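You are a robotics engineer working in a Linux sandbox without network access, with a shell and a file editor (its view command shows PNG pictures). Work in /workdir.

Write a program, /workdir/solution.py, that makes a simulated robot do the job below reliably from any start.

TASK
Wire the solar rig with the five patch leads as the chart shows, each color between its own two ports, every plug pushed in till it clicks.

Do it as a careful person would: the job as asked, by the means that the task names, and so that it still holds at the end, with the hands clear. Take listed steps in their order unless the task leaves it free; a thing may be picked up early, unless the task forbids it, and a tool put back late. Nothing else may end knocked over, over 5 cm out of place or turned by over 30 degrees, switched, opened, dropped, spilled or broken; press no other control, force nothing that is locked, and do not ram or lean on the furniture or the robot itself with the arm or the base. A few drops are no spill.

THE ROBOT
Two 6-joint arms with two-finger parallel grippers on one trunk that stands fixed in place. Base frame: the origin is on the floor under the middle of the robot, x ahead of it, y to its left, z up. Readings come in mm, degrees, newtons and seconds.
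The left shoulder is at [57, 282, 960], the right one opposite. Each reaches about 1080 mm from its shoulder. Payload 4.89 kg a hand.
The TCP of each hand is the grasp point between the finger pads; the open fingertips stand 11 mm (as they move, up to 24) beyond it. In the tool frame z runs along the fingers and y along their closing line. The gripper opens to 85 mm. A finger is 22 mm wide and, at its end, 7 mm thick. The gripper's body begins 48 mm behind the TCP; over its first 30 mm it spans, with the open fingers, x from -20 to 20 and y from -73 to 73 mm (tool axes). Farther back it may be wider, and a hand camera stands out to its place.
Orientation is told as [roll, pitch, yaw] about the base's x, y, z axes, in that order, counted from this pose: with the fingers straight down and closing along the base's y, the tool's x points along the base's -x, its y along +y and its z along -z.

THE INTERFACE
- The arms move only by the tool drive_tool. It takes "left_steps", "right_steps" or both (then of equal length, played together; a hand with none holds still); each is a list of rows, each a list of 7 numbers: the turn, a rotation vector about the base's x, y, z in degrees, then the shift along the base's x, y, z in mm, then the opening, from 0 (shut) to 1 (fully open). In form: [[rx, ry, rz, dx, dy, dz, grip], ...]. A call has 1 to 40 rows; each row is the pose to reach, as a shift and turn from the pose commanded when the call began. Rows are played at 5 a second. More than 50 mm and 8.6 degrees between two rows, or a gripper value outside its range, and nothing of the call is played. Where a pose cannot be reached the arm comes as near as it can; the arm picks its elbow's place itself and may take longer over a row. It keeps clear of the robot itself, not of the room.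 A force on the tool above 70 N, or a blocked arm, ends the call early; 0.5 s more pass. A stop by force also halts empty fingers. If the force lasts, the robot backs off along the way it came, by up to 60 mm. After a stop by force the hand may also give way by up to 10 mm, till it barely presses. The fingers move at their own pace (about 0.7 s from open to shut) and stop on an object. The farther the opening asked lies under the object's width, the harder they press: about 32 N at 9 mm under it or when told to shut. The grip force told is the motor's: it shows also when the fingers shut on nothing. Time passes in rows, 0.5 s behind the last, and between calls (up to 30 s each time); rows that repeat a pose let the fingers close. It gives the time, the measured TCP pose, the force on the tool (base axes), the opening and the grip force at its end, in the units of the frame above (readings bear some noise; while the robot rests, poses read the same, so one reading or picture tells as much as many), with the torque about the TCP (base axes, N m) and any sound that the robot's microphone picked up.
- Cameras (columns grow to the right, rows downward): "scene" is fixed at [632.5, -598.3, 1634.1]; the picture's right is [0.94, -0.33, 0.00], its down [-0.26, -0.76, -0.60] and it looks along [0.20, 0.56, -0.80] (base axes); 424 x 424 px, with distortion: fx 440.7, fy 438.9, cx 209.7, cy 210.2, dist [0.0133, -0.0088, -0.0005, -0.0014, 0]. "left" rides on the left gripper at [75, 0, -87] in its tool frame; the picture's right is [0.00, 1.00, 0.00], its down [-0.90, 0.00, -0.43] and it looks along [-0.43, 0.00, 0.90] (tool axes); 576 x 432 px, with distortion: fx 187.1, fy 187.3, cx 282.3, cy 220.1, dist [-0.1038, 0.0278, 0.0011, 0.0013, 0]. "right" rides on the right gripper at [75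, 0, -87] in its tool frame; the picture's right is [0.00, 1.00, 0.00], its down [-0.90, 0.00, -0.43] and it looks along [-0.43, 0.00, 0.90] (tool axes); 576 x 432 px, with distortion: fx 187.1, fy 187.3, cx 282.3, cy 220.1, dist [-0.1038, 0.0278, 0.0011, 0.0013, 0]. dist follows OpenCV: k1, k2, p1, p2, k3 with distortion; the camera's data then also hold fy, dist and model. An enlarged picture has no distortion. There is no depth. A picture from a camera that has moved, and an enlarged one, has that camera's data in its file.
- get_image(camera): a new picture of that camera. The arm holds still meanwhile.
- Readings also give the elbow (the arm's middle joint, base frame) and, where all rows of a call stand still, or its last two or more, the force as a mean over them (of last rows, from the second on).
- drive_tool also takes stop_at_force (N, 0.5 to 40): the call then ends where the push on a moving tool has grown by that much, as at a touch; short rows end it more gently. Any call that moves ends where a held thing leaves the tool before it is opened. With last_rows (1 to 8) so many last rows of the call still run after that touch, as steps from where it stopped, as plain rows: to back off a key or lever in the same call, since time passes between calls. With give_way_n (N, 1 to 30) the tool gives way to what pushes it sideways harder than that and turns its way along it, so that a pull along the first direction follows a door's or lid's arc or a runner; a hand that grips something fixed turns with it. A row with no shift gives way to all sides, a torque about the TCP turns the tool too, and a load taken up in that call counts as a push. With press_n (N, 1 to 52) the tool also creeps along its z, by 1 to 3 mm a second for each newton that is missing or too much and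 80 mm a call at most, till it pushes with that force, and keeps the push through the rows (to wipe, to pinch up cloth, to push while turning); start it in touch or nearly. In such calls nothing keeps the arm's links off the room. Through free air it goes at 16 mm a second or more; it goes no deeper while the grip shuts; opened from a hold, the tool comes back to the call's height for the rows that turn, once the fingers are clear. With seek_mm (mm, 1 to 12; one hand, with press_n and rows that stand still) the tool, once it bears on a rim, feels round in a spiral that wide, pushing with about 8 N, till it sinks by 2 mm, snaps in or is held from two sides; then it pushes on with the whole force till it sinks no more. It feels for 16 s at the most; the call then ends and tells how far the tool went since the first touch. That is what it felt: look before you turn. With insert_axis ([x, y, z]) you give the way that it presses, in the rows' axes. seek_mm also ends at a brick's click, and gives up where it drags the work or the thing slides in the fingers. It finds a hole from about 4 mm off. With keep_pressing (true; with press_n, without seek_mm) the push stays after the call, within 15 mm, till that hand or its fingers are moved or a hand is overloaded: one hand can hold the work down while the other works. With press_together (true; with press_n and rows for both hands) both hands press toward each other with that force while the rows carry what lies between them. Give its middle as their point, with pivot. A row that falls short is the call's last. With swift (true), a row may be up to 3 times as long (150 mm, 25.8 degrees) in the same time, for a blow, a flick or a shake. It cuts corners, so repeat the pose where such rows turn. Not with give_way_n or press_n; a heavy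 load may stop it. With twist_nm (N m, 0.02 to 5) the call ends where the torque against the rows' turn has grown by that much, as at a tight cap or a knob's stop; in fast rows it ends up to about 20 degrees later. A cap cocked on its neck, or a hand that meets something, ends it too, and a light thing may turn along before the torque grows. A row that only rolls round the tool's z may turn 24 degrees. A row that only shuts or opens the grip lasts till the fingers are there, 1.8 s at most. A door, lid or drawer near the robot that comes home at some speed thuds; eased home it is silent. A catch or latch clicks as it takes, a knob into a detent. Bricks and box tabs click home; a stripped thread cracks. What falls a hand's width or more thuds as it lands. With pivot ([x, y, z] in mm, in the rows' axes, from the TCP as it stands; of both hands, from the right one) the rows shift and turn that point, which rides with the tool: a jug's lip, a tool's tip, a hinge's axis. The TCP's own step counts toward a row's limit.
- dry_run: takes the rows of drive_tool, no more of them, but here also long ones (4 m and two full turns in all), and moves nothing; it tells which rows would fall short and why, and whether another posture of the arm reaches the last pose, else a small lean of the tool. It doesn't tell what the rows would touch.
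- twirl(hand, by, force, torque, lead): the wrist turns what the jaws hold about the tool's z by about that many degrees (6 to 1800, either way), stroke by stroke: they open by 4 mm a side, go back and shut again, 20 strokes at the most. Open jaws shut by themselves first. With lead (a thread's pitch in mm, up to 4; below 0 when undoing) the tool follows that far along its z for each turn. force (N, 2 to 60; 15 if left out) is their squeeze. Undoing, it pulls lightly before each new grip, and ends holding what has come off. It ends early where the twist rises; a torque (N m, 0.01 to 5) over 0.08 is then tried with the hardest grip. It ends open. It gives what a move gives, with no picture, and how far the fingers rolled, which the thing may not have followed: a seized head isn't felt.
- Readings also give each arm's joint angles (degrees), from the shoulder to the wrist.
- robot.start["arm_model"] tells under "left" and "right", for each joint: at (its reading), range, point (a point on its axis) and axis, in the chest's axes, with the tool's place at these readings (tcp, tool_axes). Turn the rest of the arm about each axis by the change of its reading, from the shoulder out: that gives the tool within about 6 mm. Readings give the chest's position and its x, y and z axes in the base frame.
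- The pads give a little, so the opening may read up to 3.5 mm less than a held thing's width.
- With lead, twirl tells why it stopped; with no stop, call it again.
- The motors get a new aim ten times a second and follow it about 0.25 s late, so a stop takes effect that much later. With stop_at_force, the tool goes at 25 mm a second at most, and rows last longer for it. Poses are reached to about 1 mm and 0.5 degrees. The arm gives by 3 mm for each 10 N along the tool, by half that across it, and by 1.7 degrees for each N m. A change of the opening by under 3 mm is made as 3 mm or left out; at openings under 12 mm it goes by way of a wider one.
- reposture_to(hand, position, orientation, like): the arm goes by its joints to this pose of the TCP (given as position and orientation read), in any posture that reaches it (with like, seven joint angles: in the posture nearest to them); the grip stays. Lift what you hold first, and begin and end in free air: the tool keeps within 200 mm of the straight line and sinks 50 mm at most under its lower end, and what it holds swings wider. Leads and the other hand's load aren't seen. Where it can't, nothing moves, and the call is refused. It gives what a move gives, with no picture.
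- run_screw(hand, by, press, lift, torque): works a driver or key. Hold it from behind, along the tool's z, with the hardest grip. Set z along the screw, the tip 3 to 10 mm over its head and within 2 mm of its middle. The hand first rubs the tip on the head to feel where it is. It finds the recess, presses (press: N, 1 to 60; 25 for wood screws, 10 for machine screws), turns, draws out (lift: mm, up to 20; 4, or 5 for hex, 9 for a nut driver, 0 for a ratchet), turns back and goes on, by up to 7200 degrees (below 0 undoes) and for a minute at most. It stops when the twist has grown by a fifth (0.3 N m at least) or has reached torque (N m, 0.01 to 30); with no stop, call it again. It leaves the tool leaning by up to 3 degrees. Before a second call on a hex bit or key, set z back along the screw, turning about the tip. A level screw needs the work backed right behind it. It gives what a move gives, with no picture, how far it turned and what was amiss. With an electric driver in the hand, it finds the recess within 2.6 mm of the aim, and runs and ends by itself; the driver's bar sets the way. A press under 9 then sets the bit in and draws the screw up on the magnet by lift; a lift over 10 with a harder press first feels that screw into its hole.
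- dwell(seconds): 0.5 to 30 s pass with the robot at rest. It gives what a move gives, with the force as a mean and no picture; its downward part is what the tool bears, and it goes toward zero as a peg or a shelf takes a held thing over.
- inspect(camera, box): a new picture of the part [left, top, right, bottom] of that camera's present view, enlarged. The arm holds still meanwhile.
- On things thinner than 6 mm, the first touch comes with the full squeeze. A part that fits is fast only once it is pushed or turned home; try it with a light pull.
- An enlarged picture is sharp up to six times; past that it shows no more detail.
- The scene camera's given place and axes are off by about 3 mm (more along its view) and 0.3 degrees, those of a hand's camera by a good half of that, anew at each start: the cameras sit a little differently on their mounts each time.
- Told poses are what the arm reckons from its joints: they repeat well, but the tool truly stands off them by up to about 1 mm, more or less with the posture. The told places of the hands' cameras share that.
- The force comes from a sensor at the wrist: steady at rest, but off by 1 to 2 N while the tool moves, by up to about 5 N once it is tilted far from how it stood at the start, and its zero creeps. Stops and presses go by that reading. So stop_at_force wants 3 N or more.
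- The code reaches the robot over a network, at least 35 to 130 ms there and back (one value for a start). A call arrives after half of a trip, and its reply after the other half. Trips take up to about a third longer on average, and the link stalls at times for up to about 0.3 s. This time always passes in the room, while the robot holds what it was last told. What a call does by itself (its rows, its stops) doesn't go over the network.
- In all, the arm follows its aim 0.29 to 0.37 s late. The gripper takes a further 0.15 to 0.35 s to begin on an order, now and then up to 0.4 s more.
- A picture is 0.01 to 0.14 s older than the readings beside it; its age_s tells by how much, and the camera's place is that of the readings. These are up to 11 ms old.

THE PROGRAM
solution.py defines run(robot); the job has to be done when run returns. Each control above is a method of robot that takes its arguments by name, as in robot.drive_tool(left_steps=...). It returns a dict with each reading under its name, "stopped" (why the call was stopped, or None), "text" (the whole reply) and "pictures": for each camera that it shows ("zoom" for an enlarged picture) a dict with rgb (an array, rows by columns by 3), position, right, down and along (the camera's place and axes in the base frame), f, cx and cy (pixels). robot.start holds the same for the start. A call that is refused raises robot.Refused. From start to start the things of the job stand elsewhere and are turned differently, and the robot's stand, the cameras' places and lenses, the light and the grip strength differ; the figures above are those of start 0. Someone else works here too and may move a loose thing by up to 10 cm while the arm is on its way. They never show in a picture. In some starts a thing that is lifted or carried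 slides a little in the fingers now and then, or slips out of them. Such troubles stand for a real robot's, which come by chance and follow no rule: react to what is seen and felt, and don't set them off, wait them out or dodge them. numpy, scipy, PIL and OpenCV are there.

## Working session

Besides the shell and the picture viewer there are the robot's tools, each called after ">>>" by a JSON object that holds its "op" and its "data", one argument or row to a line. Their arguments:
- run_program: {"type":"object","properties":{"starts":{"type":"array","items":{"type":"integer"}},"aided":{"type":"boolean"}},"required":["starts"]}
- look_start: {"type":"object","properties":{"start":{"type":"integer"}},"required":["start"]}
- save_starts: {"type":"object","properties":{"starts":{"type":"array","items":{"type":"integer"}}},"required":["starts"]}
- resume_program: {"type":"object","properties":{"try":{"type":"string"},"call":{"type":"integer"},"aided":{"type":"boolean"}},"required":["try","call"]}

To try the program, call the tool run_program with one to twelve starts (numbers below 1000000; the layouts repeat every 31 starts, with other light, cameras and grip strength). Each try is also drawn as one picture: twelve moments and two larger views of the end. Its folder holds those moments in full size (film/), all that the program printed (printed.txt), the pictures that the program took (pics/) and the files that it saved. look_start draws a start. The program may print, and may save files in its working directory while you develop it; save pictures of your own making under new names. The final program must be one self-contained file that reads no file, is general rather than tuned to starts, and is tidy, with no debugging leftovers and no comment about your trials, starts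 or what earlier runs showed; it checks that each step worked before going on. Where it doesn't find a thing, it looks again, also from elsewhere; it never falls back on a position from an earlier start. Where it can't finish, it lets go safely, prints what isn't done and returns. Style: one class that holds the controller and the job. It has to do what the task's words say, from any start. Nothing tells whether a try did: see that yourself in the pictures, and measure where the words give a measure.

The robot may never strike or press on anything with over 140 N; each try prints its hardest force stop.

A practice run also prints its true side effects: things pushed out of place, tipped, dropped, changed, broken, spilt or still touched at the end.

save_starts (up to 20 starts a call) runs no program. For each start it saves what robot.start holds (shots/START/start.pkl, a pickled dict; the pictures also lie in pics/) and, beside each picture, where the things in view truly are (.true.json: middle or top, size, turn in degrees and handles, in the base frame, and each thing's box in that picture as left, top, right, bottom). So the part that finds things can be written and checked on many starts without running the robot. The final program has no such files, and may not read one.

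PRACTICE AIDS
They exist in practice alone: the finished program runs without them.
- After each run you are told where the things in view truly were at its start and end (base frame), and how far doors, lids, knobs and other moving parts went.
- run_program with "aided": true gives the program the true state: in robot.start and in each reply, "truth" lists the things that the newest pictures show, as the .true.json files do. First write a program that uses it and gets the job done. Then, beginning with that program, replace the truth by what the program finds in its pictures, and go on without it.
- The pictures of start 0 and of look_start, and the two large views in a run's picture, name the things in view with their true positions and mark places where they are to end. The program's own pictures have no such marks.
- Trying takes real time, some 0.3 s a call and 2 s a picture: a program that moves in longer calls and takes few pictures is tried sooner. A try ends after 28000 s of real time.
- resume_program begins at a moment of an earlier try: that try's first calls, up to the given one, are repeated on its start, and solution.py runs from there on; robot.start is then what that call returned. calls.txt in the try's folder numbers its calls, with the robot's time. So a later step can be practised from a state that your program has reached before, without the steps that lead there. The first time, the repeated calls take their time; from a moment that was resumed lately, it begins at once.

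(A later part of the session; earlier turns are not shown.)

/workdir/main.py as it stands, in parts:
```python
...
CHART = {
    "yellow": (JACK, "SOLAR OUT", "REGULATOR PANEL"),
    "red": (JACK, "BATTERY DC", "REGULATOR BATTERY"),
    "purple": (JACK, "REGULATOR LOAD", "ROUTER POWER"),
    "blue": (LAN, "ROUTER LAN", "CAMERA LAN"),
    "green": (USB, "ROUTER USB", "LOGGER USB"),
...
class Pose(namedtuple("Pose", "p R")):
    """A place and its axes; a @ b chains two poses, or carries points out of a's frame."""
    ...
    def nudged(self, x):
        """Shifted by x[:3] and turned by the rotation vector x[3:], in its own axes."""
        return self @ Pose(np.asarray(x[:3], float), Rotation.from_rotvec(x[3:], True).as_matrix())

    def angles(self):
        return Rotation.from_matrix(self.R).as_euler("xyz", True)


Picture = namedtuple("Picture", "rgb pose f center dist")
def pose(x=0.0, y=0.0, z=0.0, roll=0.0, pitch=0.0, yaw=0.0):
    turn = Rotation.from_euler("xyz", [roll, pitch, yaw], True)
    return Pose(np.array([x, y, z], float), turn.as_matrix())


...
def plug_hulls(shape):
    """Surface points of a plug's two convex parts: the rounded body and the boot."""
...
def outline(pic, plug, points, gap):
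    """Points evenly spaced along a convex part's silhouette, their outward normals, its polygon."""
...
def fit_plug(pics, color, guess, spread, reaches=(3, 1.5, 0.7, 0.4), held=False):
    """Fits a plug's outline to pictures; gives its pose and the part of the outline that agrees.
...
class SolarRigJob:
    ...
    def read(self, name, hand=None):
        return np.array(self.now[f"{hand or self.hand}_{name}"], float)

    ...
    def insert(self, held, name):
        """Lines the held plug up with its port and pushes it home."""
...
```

```bash
cd /workdir && cat > rp.py <<'EOF'
import json,glob,cv2,numpy as np,re,main as m
from scipy.spatial.transform import Rotation
def load(path, mount=np.zeros(6), tint=m.BENCH_TINT):
    d=json.load(open(path[:-4]+'.json')); rgb=cv2.imread(path)[...,::-1]
    axes=np.column_stack([d['right'],d['down'],d['along']])
    told=m.Pose(np.array(d['position'],float),Rotation.from_matrix(axes).as_matrix())
    return m.Picture(np.float32(rgb/tint),told.nudged(mount),np.array([d['f'],d.get('fy',d['f'])]),np.array([d['cx'],d['cy']]),d.get('dist',np.zeros(5)))
def pics_between(run,t0,t1):
    out=[]
    for l in open(run+'/calls.txt'):
        n,t,_,name=l.split()[:4]
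        if t0<=float(t)<=t1 and name in('inspect','get_image'):
            out+=glob.glob(f'{run}/pics/{int(n):03d}_*.png')
    return out
def draw(pic,plug,color,col=(255,255,255),im=None):
    im=np.clip(pic.rgb,0,255).astype(np.uint8).copy() if im is None else im
    for part in m.plug_hulls(m.CHART[color][0]):
        poly=m.outline(pic,plug,part,5)[2]
        cv2.polylines(im,[np.int32(poly*16)],True,col,1,cv2.LINE_AA,4)
    return im
def save(name,ims,cols=3):
    h=max(i.shape[0] for i in ims); w=max(i.shape[1] for i in ims)
    ims=[np.pad(i,((0,h-i.shape[0]),(0,w-i.shape[1]),(0,0))) for i in ims]
    while len(ims)%cols: ims.append(np.zeros_like(ims[0]))
    cv2.imwrite(name,np.vstack([np.hstack(ims[k:k+cols]) for k in range(0,len(ims),cols)])[...,::-1])
EOF
grep "calib" runs/011_start10/log.txt; python3 - <<'EOF'
import sys; sys.path.insert(0,'/workdir')
from rp import *
P=pics_between('runs/011_start10',276,300); print(P)
l=[x for x in open('runs/011_start10/log.txt') if x.startswith('calib right')][0]
mount=np.array([float(v) for v in l.split('[')[1].split(']')[0].split()])[4:]
pics=[load(p,mount) for p in P]
g=m.pose(842.1,-40.2,746.9,0,-0.8,8.7)
for ps in ([pics[0]],[pics[1]],pics[:2]):
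    p,a=m.fit_plug(ps,'purple',g,[3,3,3,6,5,5]); print(p.p.round(1),p.angles().round(1),a)
save('v/a.png',[draw(q,p,'purple') for q in pics[:2]]+[np.clip(pics[2].rgb,0,255).astype(np.uint8)])
EOF
```

```text
calib left 20 [-4.5 -0.9  0.5  0.1 -0.2 -0.1  3.3  0.  -0.   0.1] [884.8  43.3 776.5] 11.63 [0.2 0.3 0.6]
calib right 20 [-8.6  0.8  2.3  0.6  0.4 -0.6  2.2  0.   0.1 -0. ] [883.4  44.2 778.3] 11.57 [0.2 0.6 1. ]
['runs/011_start10/pics/213_zoom.png', 'runs/011_start10/pics/224_zoom.png']
[842.5 -40.8 746.4] [-5.4  3.1  7.5] 0.7329545454545454
[842.1 -40.2 746.9] [ 0.  -0.8  8.7] 0.0
[842.5 -40.8 746.4] [-5.4  3.1  7.5] 0.3Traceback (most recent call last):
  File "<stdin>", line 10, in <module>
IndexError: list index out of range
```

View /workdir/v/a.png

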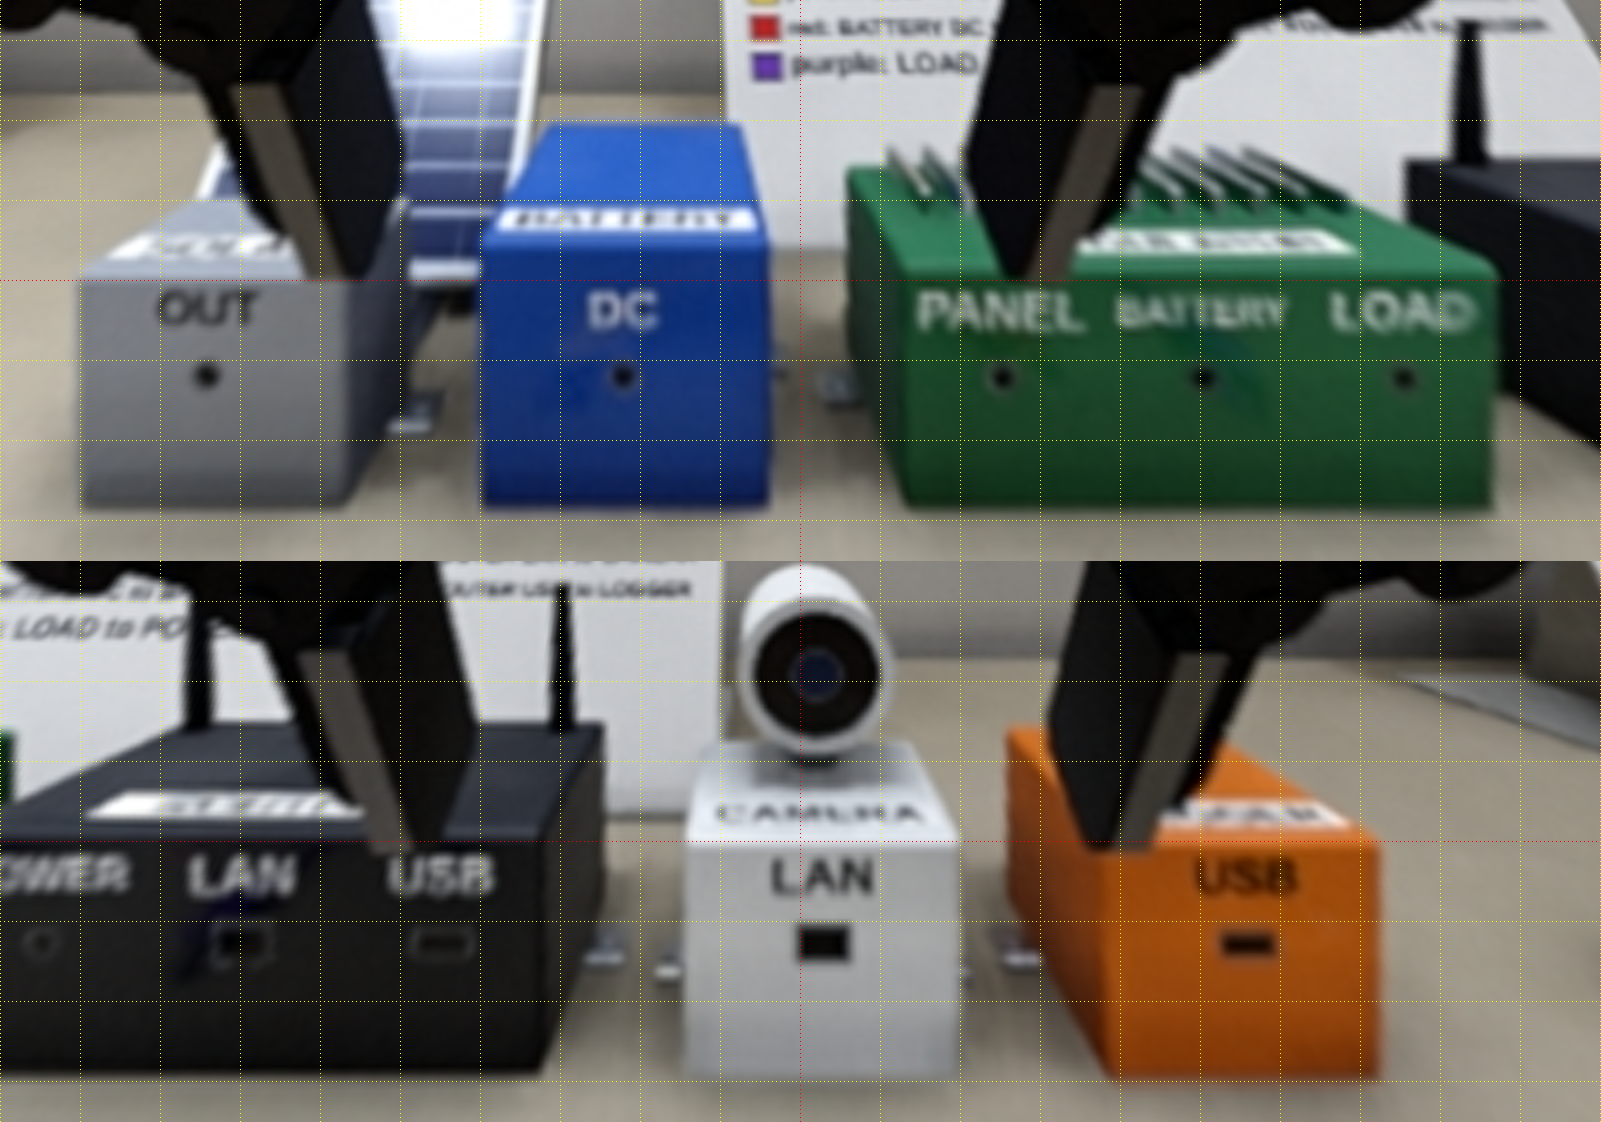

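```bash
cd /workdir && python3 - <<'EOF'
s=open('rp.py').read()
i=s.index('def pics_between'); j=s.index('def draw')
s=s[:i]+'''def pics_between(run,t0,t1):
    files=[f for f in sorted(glob.glob(f'{run}/pics/*.png')) if '/000_' not in f]
    ts=[float(l.split()[1]) for l in open(run+'/calls.txt') if l.split()[3] in('inspect','get_image')]
    assert len(files)==len(ts),(len(files),len(ts))
    return [f for f,t in zip(files,ts) if t0<=t<=t1]
def mount_of(run,hand):
    l=[x for x in open(run+'/log.txt') if x.startswith('calib '+hand)][-1]
    return np.array([float(v) for v in l.split('[')[1].split(']')[0].split()])[4:]
'''+s[j:]
open('rp.py','w').write(s)
EOF
python3 - <<'EOF'
import sys; sys.path.insert(0,'/workdir')
from rp import *
ims=[]
for run,t,hand,col,g in (('runs/011_start10',275.8,'right','purple',m.pose(842.1,-40.2,746.9,0,-0.8,8.7)),('runs/011_start15',228.4,'left','yellow',m.pose(793.3,467.7,745.2,0,0,-10.9))):
    P=pics_between(run,t,t+20); print(P)
    pics=[load(p,mount_of(run,hand)) for p in P]
    for ps in ([pics[0]],[pics[1]],pics[:2]):
        p,a=m.fit_plug(ps,col,g,[3,3,3,6,5,5]); print(p.p.round(1),p.angles().round(1),a)
    ims+=[draw(q,p,col) for q in pics[:2]]+[np.clip(pics[2].rgb,0,255).astype(np.uint8)]
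save('v/a.png',ims)
EOF
```

```text
['runs/011_start10/pics/242_zoom.png', 'runs/011_start10/pics/243_zoom.png', 'runs/011_start10/pics/247_zoom.png', 'runs/011_start10/pics/253_zoom.png', 'runs/011_start10/pics/255_zoom.png', 'runs/011_start10/pics/259_zoom.png']
[842.1 -40.2 746.9] [ 0.  -0.8  8.7] 0.0
[844.5 -41.2 741.5] [0.5 5.5 8.4] 0.7840909090909091
[844.5 -41.2 741.5] [0.5 5.5 8.4] 0.39204545454545453
['runs/011_start15/pics/214_zoom.png', 'runs/011_start15/pics/218_zoom.png', 'runs/011_start15/pics/224_zoom.png', 'runs/011_start15/pics/226_zoom.png']
[793.3 467.7 745.2] [  0.    0.  -10.9] 0.0
[793.6 467.6 744.5] [  0.3  -0.4 -10.9] 1.0
[793.6 467.6 744.5] [  0.3  -0.4 -10.9] 0.471563981042654
```

View /workdir/v/a.png

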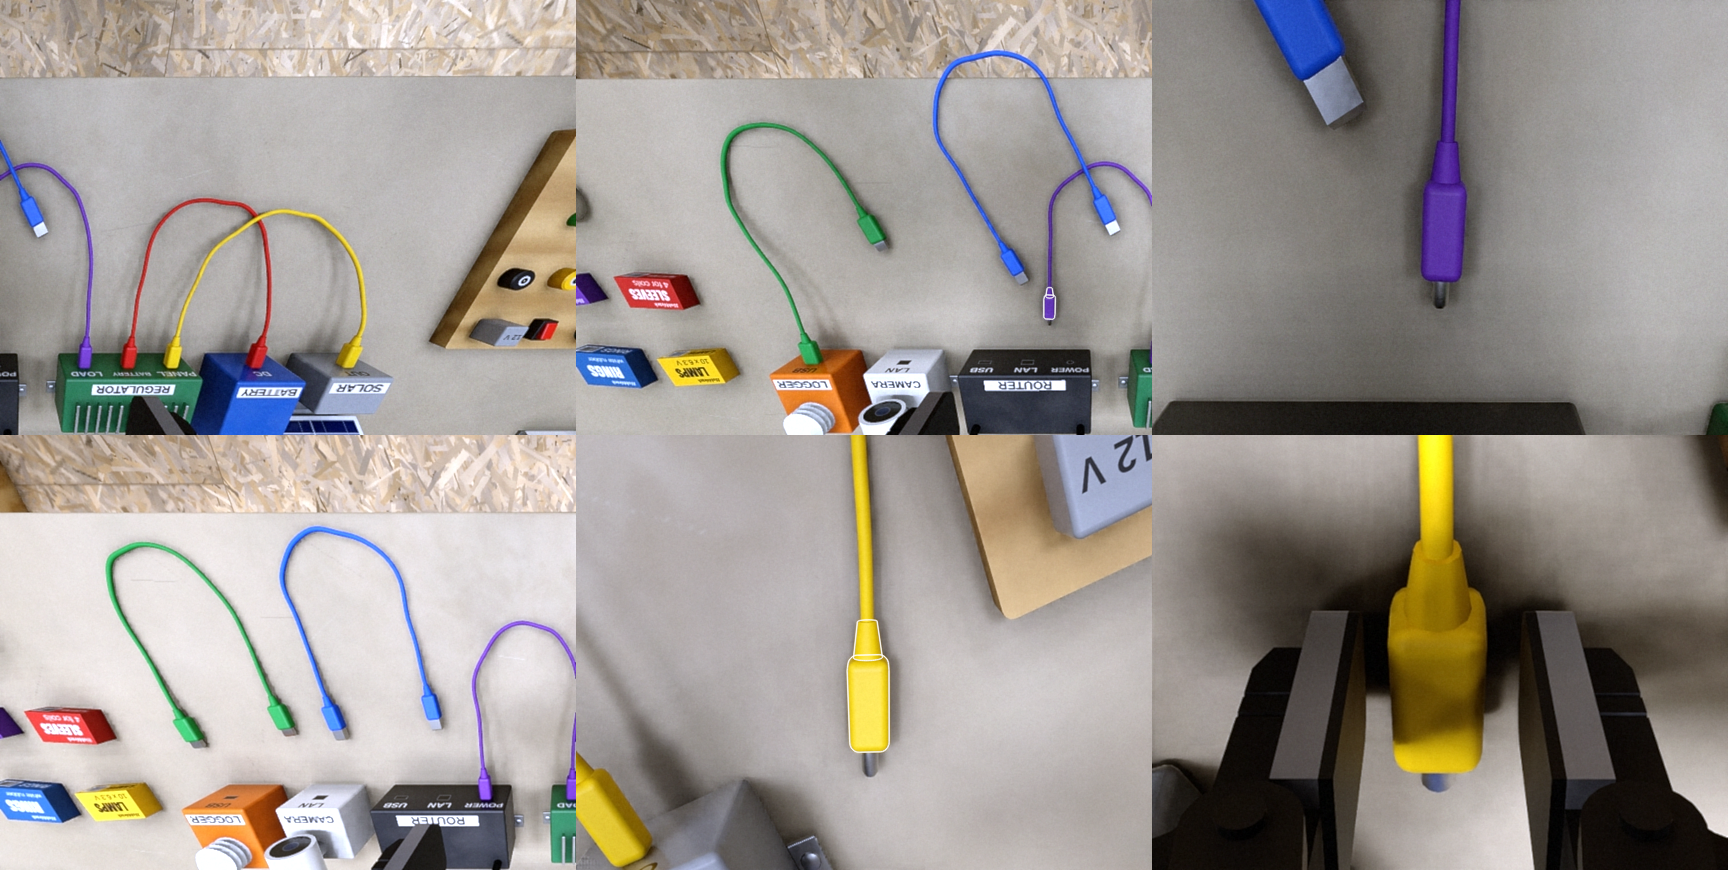

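```bash
cd /workdir && python3 - <<'EOF'
import sys; sys.path.insert(0,'/workdir')
from rp import *
ims=[]
for run,t,hand,col,g in (('runs/011_start10',275.8,'right','purple',m.pose(842.1,-40.2,746.9,0,-0.8,8.7)),('runs/011_start15',228.4,'left','yellow',m.pose(793.3,467.7,745.2,0,0,-10.9))):
    P=pics_between(run,t+1,t+20); print(P)
    pics=[load(p,mount_of(run,hand)) for p in P]
    for ps in ([pics[0]],[pics[1]],pics[:2]):
        p,a=m.fit_plug(ps,col,g,[3,3,3,6,5,5]); print(p.p.round(1),p.angles().round(1),a)
    ims+=[draw(q,p,col) for q in pics[:2]]+[np.clip(pics[2].rgb,0,255).astype(np.uint8)]
save('v/a.png',ims)
EOF
```

```text
['runs/011_start10/pics/247_zoom.png', 'runs/011_start10/pics/253_zoom.png', 'runs/011_start10/pics/255_zoom.png', 'runs/011_start10/pics/259_zoom.png']
[842.2 -40.  746.5] [-0.  -1.5  8.7] 1.0
[841.9 -39.8 748.7] [-0.4 -0.2  8.7] 0.9256756756756757
[841.8 -40.  748.5] [ 0.8 -1.5  8.9] 0.9119318181818182
['runs/011_start15/pics/218_zoom.png', 'runs/011_start15/pics/224_zoom.png', 'runs/011_start15/pics/226_zoom.png']
[793.6 467.6 744.5] [  0.3  -0.4 -10.9] 1.0
[792.9 466.9 747.3] [  0.3  -0.2 -11. ] 0.6933333333333334
[793.3 467.7 746. ] [ -0.5  -8.5 -11. ] 0.6151761517615176
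```

View /workdir/v/a.png

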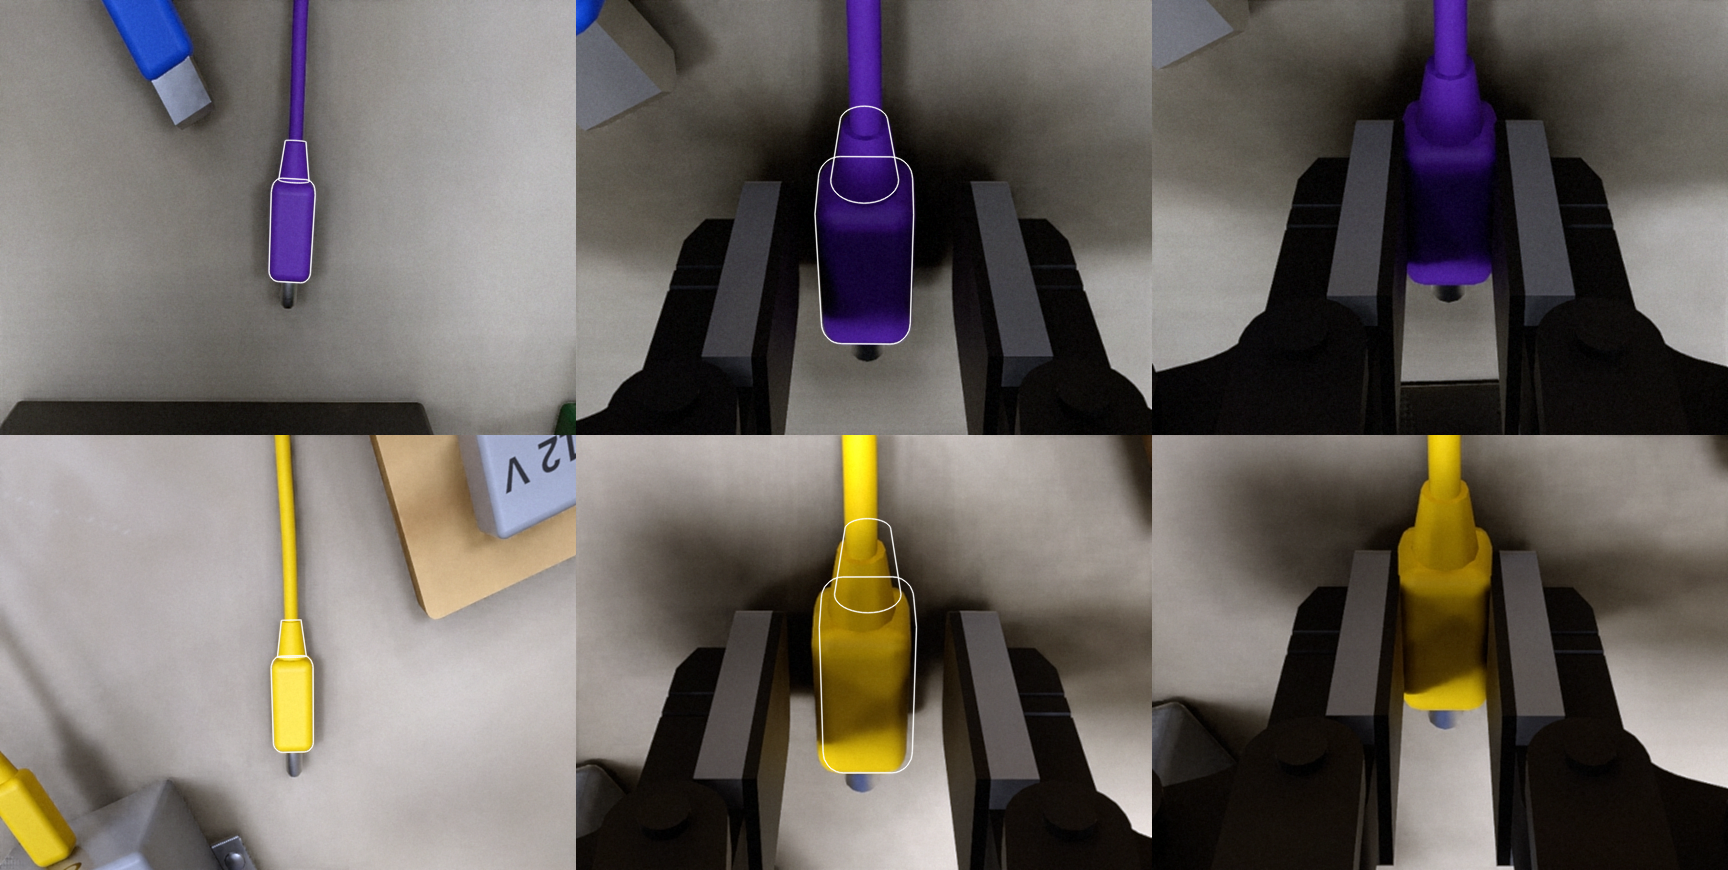

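```bash
cd /workdir && grep "==\|spot blue\|spot purple" runs/011_start11/log.txt | head -44 | cut -c1-110 | tail -28; python3 - <<'EOF'
import sys; sys.path.insert(0,'/workdir')
from rp import *
run='runs/011_start11'
ts=[float(l.split()[-1]) for l in open(run+'/log.txt') if l.startswith('==')]
ims=[]
for t in ts[3:8]:
    P=pics_between(run,t-8,t+0.6)
    ims.append(cv2.imread(P[-1])[...,::-1])
ims.append(cv2.imread(pics_between(run,297.5,303)[0])[...,::-1])
save('v/a.png',ims)
EOF
```

```text
   spot purple [(0.83, [794.0, -61.0], 48)]
   spot blue [(0.82, [833.0, -217.0], 12), (0.78, [807.0, -104.0], 12)]
== ROUTER POWER left 229.9
   spot purple [(0.89, [793.0, -61.0], 48)]
   spot blue [(0.78, [834.0, -217.0], 6)]
== ROUTER USB right 264.6
   spot blue [(0.8, [833.0, -216.0], 0), (0.76, [838.0, -58.0], 6)]
== ROUTER LAN right 296.6
   spot blue [(0.8, [838.0, -58.0], 6)]
   spot blue [(0.8, [834.0, -217.0], 0), (0.77, [838.0, -58.0], 6)]
== ROUTER LAN right 308.1
   spot blue [(0.8, [837.0, -58.0], 6)]
   spot blue [(0.8, [834.0, -217.0], 0), (0.78, [838.0, -58.0], 6)]
== LOGGER USB right 320.5
   spot blue [(0.81, [833.0, -216.0], 0), (0.78, [838.0, -58.0], 6)]
== CAMERA LAN right 350.2
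   spot blue [(0.9, [833.0, -216.0], 0)]
   spot blue [(0.78, [838.0, -58.0], 12)]
== ROUTER LAN right 380.0
   spot blue [(0.84, [837.0, -57.0], 12)]
   spot blue [(0.77, [838.0, -58.0], 12)]
== ROUTER LAN right 393.9
   spot blue [(0.82, [837.0, -57.0], 12)]
   spot blue [(0.76, [838.0, -58.0], 12)]
== ROUTER LAN right 405.2
   spot blue [(0.82, [837.0, -57.0], 12)]
   spot blue [(0.76, [838.0, -58.0], 12)]
== ROUTER LAN right 416.8
```

View /workdir/v/a.png

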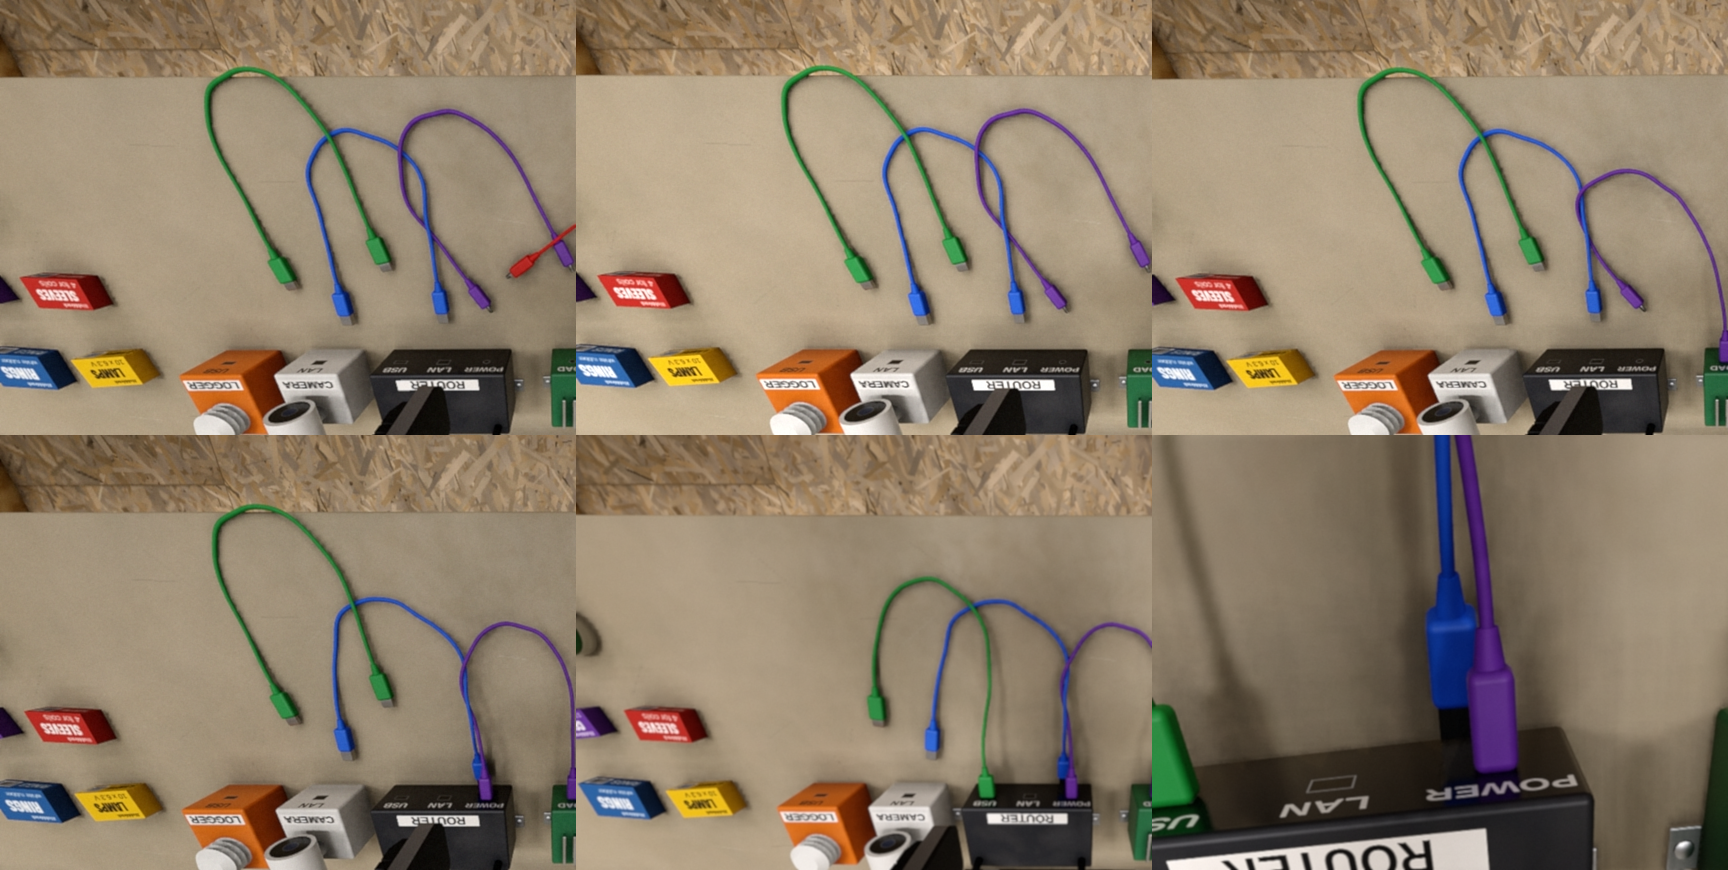

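```bash
cd /workdir && awk '$2>332 && $2<362' runs/011_start18/calls.txt | tr '\n' ';'; echo; awk '$2>288 && $2<314' runs/011_start10/calls.txt | tr '\n' ';'; echo; grep -v spot runs/011_start12/log.txt | grep -B9 "215.4"; grep -v spot runs/011_start15/log.txt | grep -B9 "189.5"; awk '$2>195 && $2<216' runs/011_start12/calls.txt | tr '\n' ';'
```

```text
264 333.0 s drive_tool;265 334.1 s drive_tool;266 335.2 s drive_tool;267 335.3 s inspect;268 336.5 s drive_tool;269 337.4 s drive_tool;270 338.3 s drive_tool;271 339.2 s drive_tool;272 342.3 s drive_tool;273 345.4 s drive_tool;274 348.5 s drive_tool;275 351.6 s drive_tool;276 352.5 s drive_tool;277 353.8 s drive_tool;278 353.9 s inspect;279 355.1 s drive_tool;280 356.0 s drive_tool;281 356.9 s drive_tool;282 357.8 s drive_tool;283 360.9 s drive_tool;
219 289.7 s drive_tool;220 289.8 s inspect;221 291.3 s drive_tool;222 292.4 s drive_tool;223 293.6 s drive_tool;224 293.7 s inspect;225 295.0 s drive_tool;226 296.0 s drive_tool;227 296.9 s drive_tool;228 297.9 s drive_tool;229 301.0 s drive_tool;230 304.2 s drive_tool;231 307.3 s drive_tool;232 310.5 s drive_tool;233 311.4 s drive_tool;234 313.5 s drive_tool;
touch True [0.3 0.5 0.4]
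low [739.6 281.3 746.4] [-0.8 -4.6 17.4] 0.67
width 12.8 46.7
ref [0.1 0.3 0.5] [ 0.   3.3 -0. ] 0.85 held [-1.9  0.  21.9] [0.  8.1 0. ]
sight [ 0.   0.  -0.1] slip 0.73 0.07 -0.58 [ 0.  -0.1  0.1] 0.88
press 19 False 9.07 [-0.2  0.7] [-17.5  -3.1   4.8] 12.8
press 26 False 9.04 [-0.2  0.7] [-28.6  -3.9   6.4] 12.8
press 33 False 9.12 [-0.3  0.5] [-31.4  -5.7   6.8] 12.8
press 40 False 9.21 [-0.2  0.5] [-40.4  -6.4   9.2] 12.8
   heard/stopped 215.4 snap None
touch True [ 0.5  0.2 -0.2]
low [786.1 135.  745.3] [-0.4 -4.9  2. ] 0.61
width 12.7 38.0
ref [-1.8 -0.2  2.4] [0.  5.4 0.2] 0.97 held [-0.7  0.  22. ] [0.  7.3 0. ]
sight [-0.  -0.2 -0.1] slip 0.55 0.0 -0.18 [ 0. -0.  0.] 0.97
press 19 False 7.0 [-0.1  0.2] [-18.    0.3   2.3] 12.7
press 26 False 9.73 [ 0.  -0.1] [-26.6   0.1   4. ] 12.7
press 33 False 9.77 [-0.  -0.1] [-32.3  -0.7   5.2] 12.7
press 40 False 9.91 [-0.1 -0.4] [-38.1  -1.1   6.3] 12.7
   heard/stopped 189.5 snap None
160 195.7 s drive_tool;161 195.7 s inspect;162 197.4 s drive_tool;163 197.4 s inspect;164 198.8 s drive_tool;165 199.9 s drive_tool;166 201.0 s drive_tool;167 201.0 s inspect;168 202.2 s drive_tool;169 205.3 s drive_tool;170 208.4 s drive_tool;171 211.4 s drive_tool;172 214.5 s drive_tool;173 215.4 s drive_tool;
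```

```bash
cd /workdir && cat > solution.py <<'EOF'
import numpy as np
def run(robot):
    a=np.radians(11.6); ax=np.array([np.cos(a),np.sin(a),0]); ay=np.array([-np.sin(a),np.cos(a),0])
    r=robot.start
    p0=np.array(r['right_position'])
    def show(r): print(r.get('heard'), r['stopped'], np.round((np.array(r['right_position'])-p0)@ax,1), np.round(r['right_position'][2]-p0[2],1), r['right_orientation'], r['right_wrist_force'], r['right_wrist_torque'])
    show(r)
    pivot=(ax*20+np.array([0,0,-20])).tolist()
    for angles in ([1,2,3,3,3,3],[-1,-2,-3,-4,-5,-6,-6,-6],[1,2,3,3,3]):
        r=robot.drive_tool(right_steps=[[*(ay*t).tolist(),0,0,0,0] for t in angles],press_n=21,insert_axis=ax.tolist(),pivot=pivot); show(r)
EOF
```

```text
(no output)
```

>>> {"op": "resume_program", "data": {
  "try": "runs/011_start18",
  "call": 272
}}

```text
start 18: the program ran to its end; ended at 348 s after 3 calls; force stops 0; side effects: rig blue lead b is still touched; picture: runs/012_start18/film.png
truly, at the start (base frame, mm): yellow patch lead middle [593.0, 406.0, 743.0]; yellow patch plug middle [713.0, 429.0, 746.0], turned -107.0 degrees; yellow patch plug middle [680.0, 320.0, 746.0], turned -107.0 degrees; red patch lead middle [654.0, 200.0, 744.0]; red patch plug middle [737.0, 290.0, 746.0], turned -70.0 degrees; red patch plug middle [775.0, 183.0, 746.0], turned -70.0 degrees; purple patch lead middle [619.0, 126.0, 743.0]; purple patch plug middle [716.0, 201.0, 746.0], turned -80.0 degrees; purple patch plug middle [735.0, 88.0, 746.0], turned -80.0 degrees; blue patch lead middle [719.0, -125.0, 743.0]; blue patch plug middle [813.0, -44.0, 746.0], turned -76.0 degrees; blue patch plug middle [840.0, -154.0, 746.0], turned -76.0 degrees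; green patch lead middle [706.0, -314.0, 743.0]; green patch plug middle [789.0, -224.0, 745.0], turned -71.0 degrees; green patch plug middle [827.0, -332.0, 745.0], turned -71.0 degrees
truly, at the end (base frame, mm): yellow patch lead middle [688.0, 301.0, 759.0]; yellow patch plug middle [765.0, 419.0, 776.0], turned -78.0 degrees; yellow patch plug middle [804.0, 222.0, 777.0], turned -78.0 degrees; red patch lead middle [708.0, 202.0, 761.0]; red patch plug middle [786.0, 316.0, 777.0], turned -78.0 degrees; red patch plug middle [815.0, 174.0, 776.0], turned -78.0 degrees; purple patch lead middle [730.0, 72.0, 759.0]; purple patch plug middle [825.0, 125.0, 777.0], turned -79.0 degrees; purple patch plug middle [846.0, 27.0, 776.0], turned -79.0 degrees; blue patch lead middle [767.0, -113.0, 759.0]; blue patch plug middle [857.0, -22.0, 776.0], turned -78.0 degrees; blue patch plug middle [886.0, -164.0, 777.0], turned -78.0 degrees; green patch lead middle [757.0, -179.0, 752.0]; green patch plug middle [865.0, -71.0, 776.0], turned -78.0 degrees; green patch plug middle [831.0, -324.0, 745.0], turned -130.0 degrees; lamp pack middle [974.0, -427.0, 751.0], turned -74.0 degrees
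None None 0.0 0.0 [-0.2, -8.7, 11.3] [-19.7, -4.4, 4.2] [-0.06, 0.2, -0.1]
None None 1.3 0.3 [-0.3, -6.1, 11.7] [-18.2, -2.6, 3.8] [-0.16, 0.04, -0.04]
snap None 5.5 -2.2 [-0.1, -11.8, 11.3] [-11.7, -2.4, 0.7] [-0.03, 0.15, 0.0]
None None 5.9 -1.6 [-0.2, -9.5, 11.6] [-20.6, -3.4, 1.6] [0.0, -0.14, -0.02]
```

>>> {"op": "resume_program", "data": {
  "try": "runs/011_start10",
  "call": 229
}}

```text
start 10: the program ran to its end; ended at 307 s after 3 calls; force stops 0; side effects: rig purple lead b is still touched; picture: runs/013_start10/film.png
truly, at the start (base frame, mm): yellow patch lead middle [584.0, 254.0, 744.0]; yellow patch plug middle [696.0, 303.0, 746.0], turned -94.0 degrees; yellow patch plug middle [688.0, 189.0, 746.0], turned -94.0 degrees; red patch lead middle [643.0, 178.0, 743.0]; red patch plug middle [749.0, 241.0, 746.0], turned -87.0 degrees; red patch plug middle [754.0, 127.0, 746.0], turned -87.0 degrees; purple patch lead middle [728.0, 1.0, 743.0]; purple patch plug middle [828.0, 72.0, 746.0], turned -83.0 degrees; purple patch plug middle [842.0, -41.0, 746.0], turned -83.0 degrees; blue patch lead middle [678.0, -116.0, 743.0]; blue patch plug middle [726.0, -2.0, 747.0], turned -50.0 degrees; blue patch plug middle [800.0, -89.0, 746.0], turned -50.0 degrees; green patch lead middle [694.0, -321.0, 742.0]; green patch plug middle [790.0, -245.0, 745.0], turned -79.0 degrees; green patch plug middle [811.0, -357.0, 745.0], turned -79.0 degrees; black jack insert middle [687.0, 515.0, 758.0], turned -78.0 degrees
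truly, at the end (base frame, mm): yellow patch lead middle [723.0, 265.0, 760.0]; yellow patch plug middle [800.0, 383.0, 776.0], turned -78.0 degrees; yellow patch plug middle [841.0, 187.0, 776.0], turned -78.0 degrees; red patch lead middle [734.0, 188.0, 758.0]; red patch plug middle [822.0, 280.0, 776.0], turned -78.0 degrees; red patch plug middle [851.0, 138.0, 776.0], turned -78.0 degrees; purple patch lead middle [764.0, 20.0, 760.0]; purple patch plug middle [861.0, 89.0, 776.0], turned -78.0 degrees; purple patch plug middle [877.0, -9.0, 778.0], turned -78.0 degrees; blue patch lead middle [682.0, -115.0, 743.0]; blue patch plug middle [735.0, 0.0, 747.0], turned -47.0 degrees; blue patch plug middle [800.0, -89.0, 746.0], turned -50.0 degrees; green patch lead middle [789.0, -334.0, 751.0]; green patch plug middle [793.0, -242.0, 745.0], turned -59.0 degrees; green patch plug middle [941.0, -303.0, 776.0], turned -78.0 degrees; wiring chart middle [1119.0, 91.0, 873.0], turned -78.0 degrees
None None 0.0 0.0 [-0.4, -6.2, 11.6] [-16.3, -6.2, 3.5] [-0.08, 0.1, -0.09]
None None 1.5 1.3 [-0.2, -3.1, 11.9] [-20.1, -6.7, 4.0] [-0.1, 0.1, -0.1]
None None 0.2 -1.3 [-0.5, -9.2, 11.7] [-21.1, -8.2, 3.7] [-0.09, 0.1, -0.11]
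None None 1.5 -0.2 [-0.5, -6.4, 11.7] [-20.2, -7.0, 4.7] [-0.08, 0.11, -0.06]
```

```bash
cd /workdir && grep -n "^class\|^def \|    def \|# -----" main.py | awk -F: '{printf "%s:%s | ", $1, $2}' | sed 's/  */ /g' | cut -c1-2500
```

```text
50:def dbg(*items) | 55:class Hitch(Exception) | 59:class Pose(namedtuple("Pose", "p R")) | 62: def __matmul__(self, other) | 67: def inv(self) | 70: def shifted(self, by) | 73: def nudged(self, x) | 77: def angles(self) | 84:def pose(x=0.0, y=0.0, z=0.0, roll=0.0, pitch=0.0, yaw=0.0) | 89:def tool_pose(*args, **kwargs) | 94:def unit(v) | 98:def project(pic, points) | 110:def sample(pic, image, points) | 116:def color_share(rgb, color) | 126:def plug_hulls(shape) | 135:def cone(x0, r0, x1, r1) | 141:def outline(pic, plug, points, gap) | 157:def color_edges(pic, share, uv, normals, reach, width) | 159: def along(image, offsets) | 176:def fit_plug(pics, color, guess, spread, reaches=(3, 1.5, 0.7, 0.4), held=False) | 205: def misses(x) | 210: def costs(x) | 218:def find_port(pic, expected, shape, search) | 222: def grid(margin) | 241:class SolarRigJob | 244: def __init__(self, robot) | 262: # ---------------------------------------------------------------- arms | 264: def read(self, name, hand=None) | 267: def tool(self, hand=None) | 271: def rig(self) | 274: def play(self, rows, **options) | 285: def reaches(self, hand, goals) | 295: def move(self, goal, opening=None, step=45, touch=None) | 311: def settle(self, goal) | 318: def set_opening(self, opening) | 321: def travel(self, goal, opening=None) | 329: def park(self) | 333: def use(self, hand) | 338: # ---------------------------------------------------------------- cameras | 340: def picture(self, data, camera) | 348: def snapshot(self, camera) | 351: def zoom(self, point, times)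 | 361: def viewpoint(self, frame, point, distance, pitch, yaw=0.0) | 366: # ---------------------------------------------------------------- finding the rig | 369: def match_rig(pic, height) | 397: def find_rig(self) | 408: def port(self, name) | 411: def calibrate(self) | 418: def rig_at(x) | 421: def costs(x) | 450: def survey(self) | 465: def balance_colors(self) | 474: # ---------------------------------------------------------------- finding plugs | 476: def color_map(self, pics, color, low, high) | 484: def spot_plugs(self, pics, color, low, high) | 525: def open_ports(self, color) | 528: def overview(self, x=-125, y=40) | 544: def choose(self, jobs) | 546: def cost(job) | 553: # ---------------------------------------------------------------- taking a plug | 556: def grasp_on(plug, shape) | 561: def upright(self, plug) | 566: def look_closely(self, plug, color) | 591: def take(self, plug, color) | 620: def between_pads(he
```

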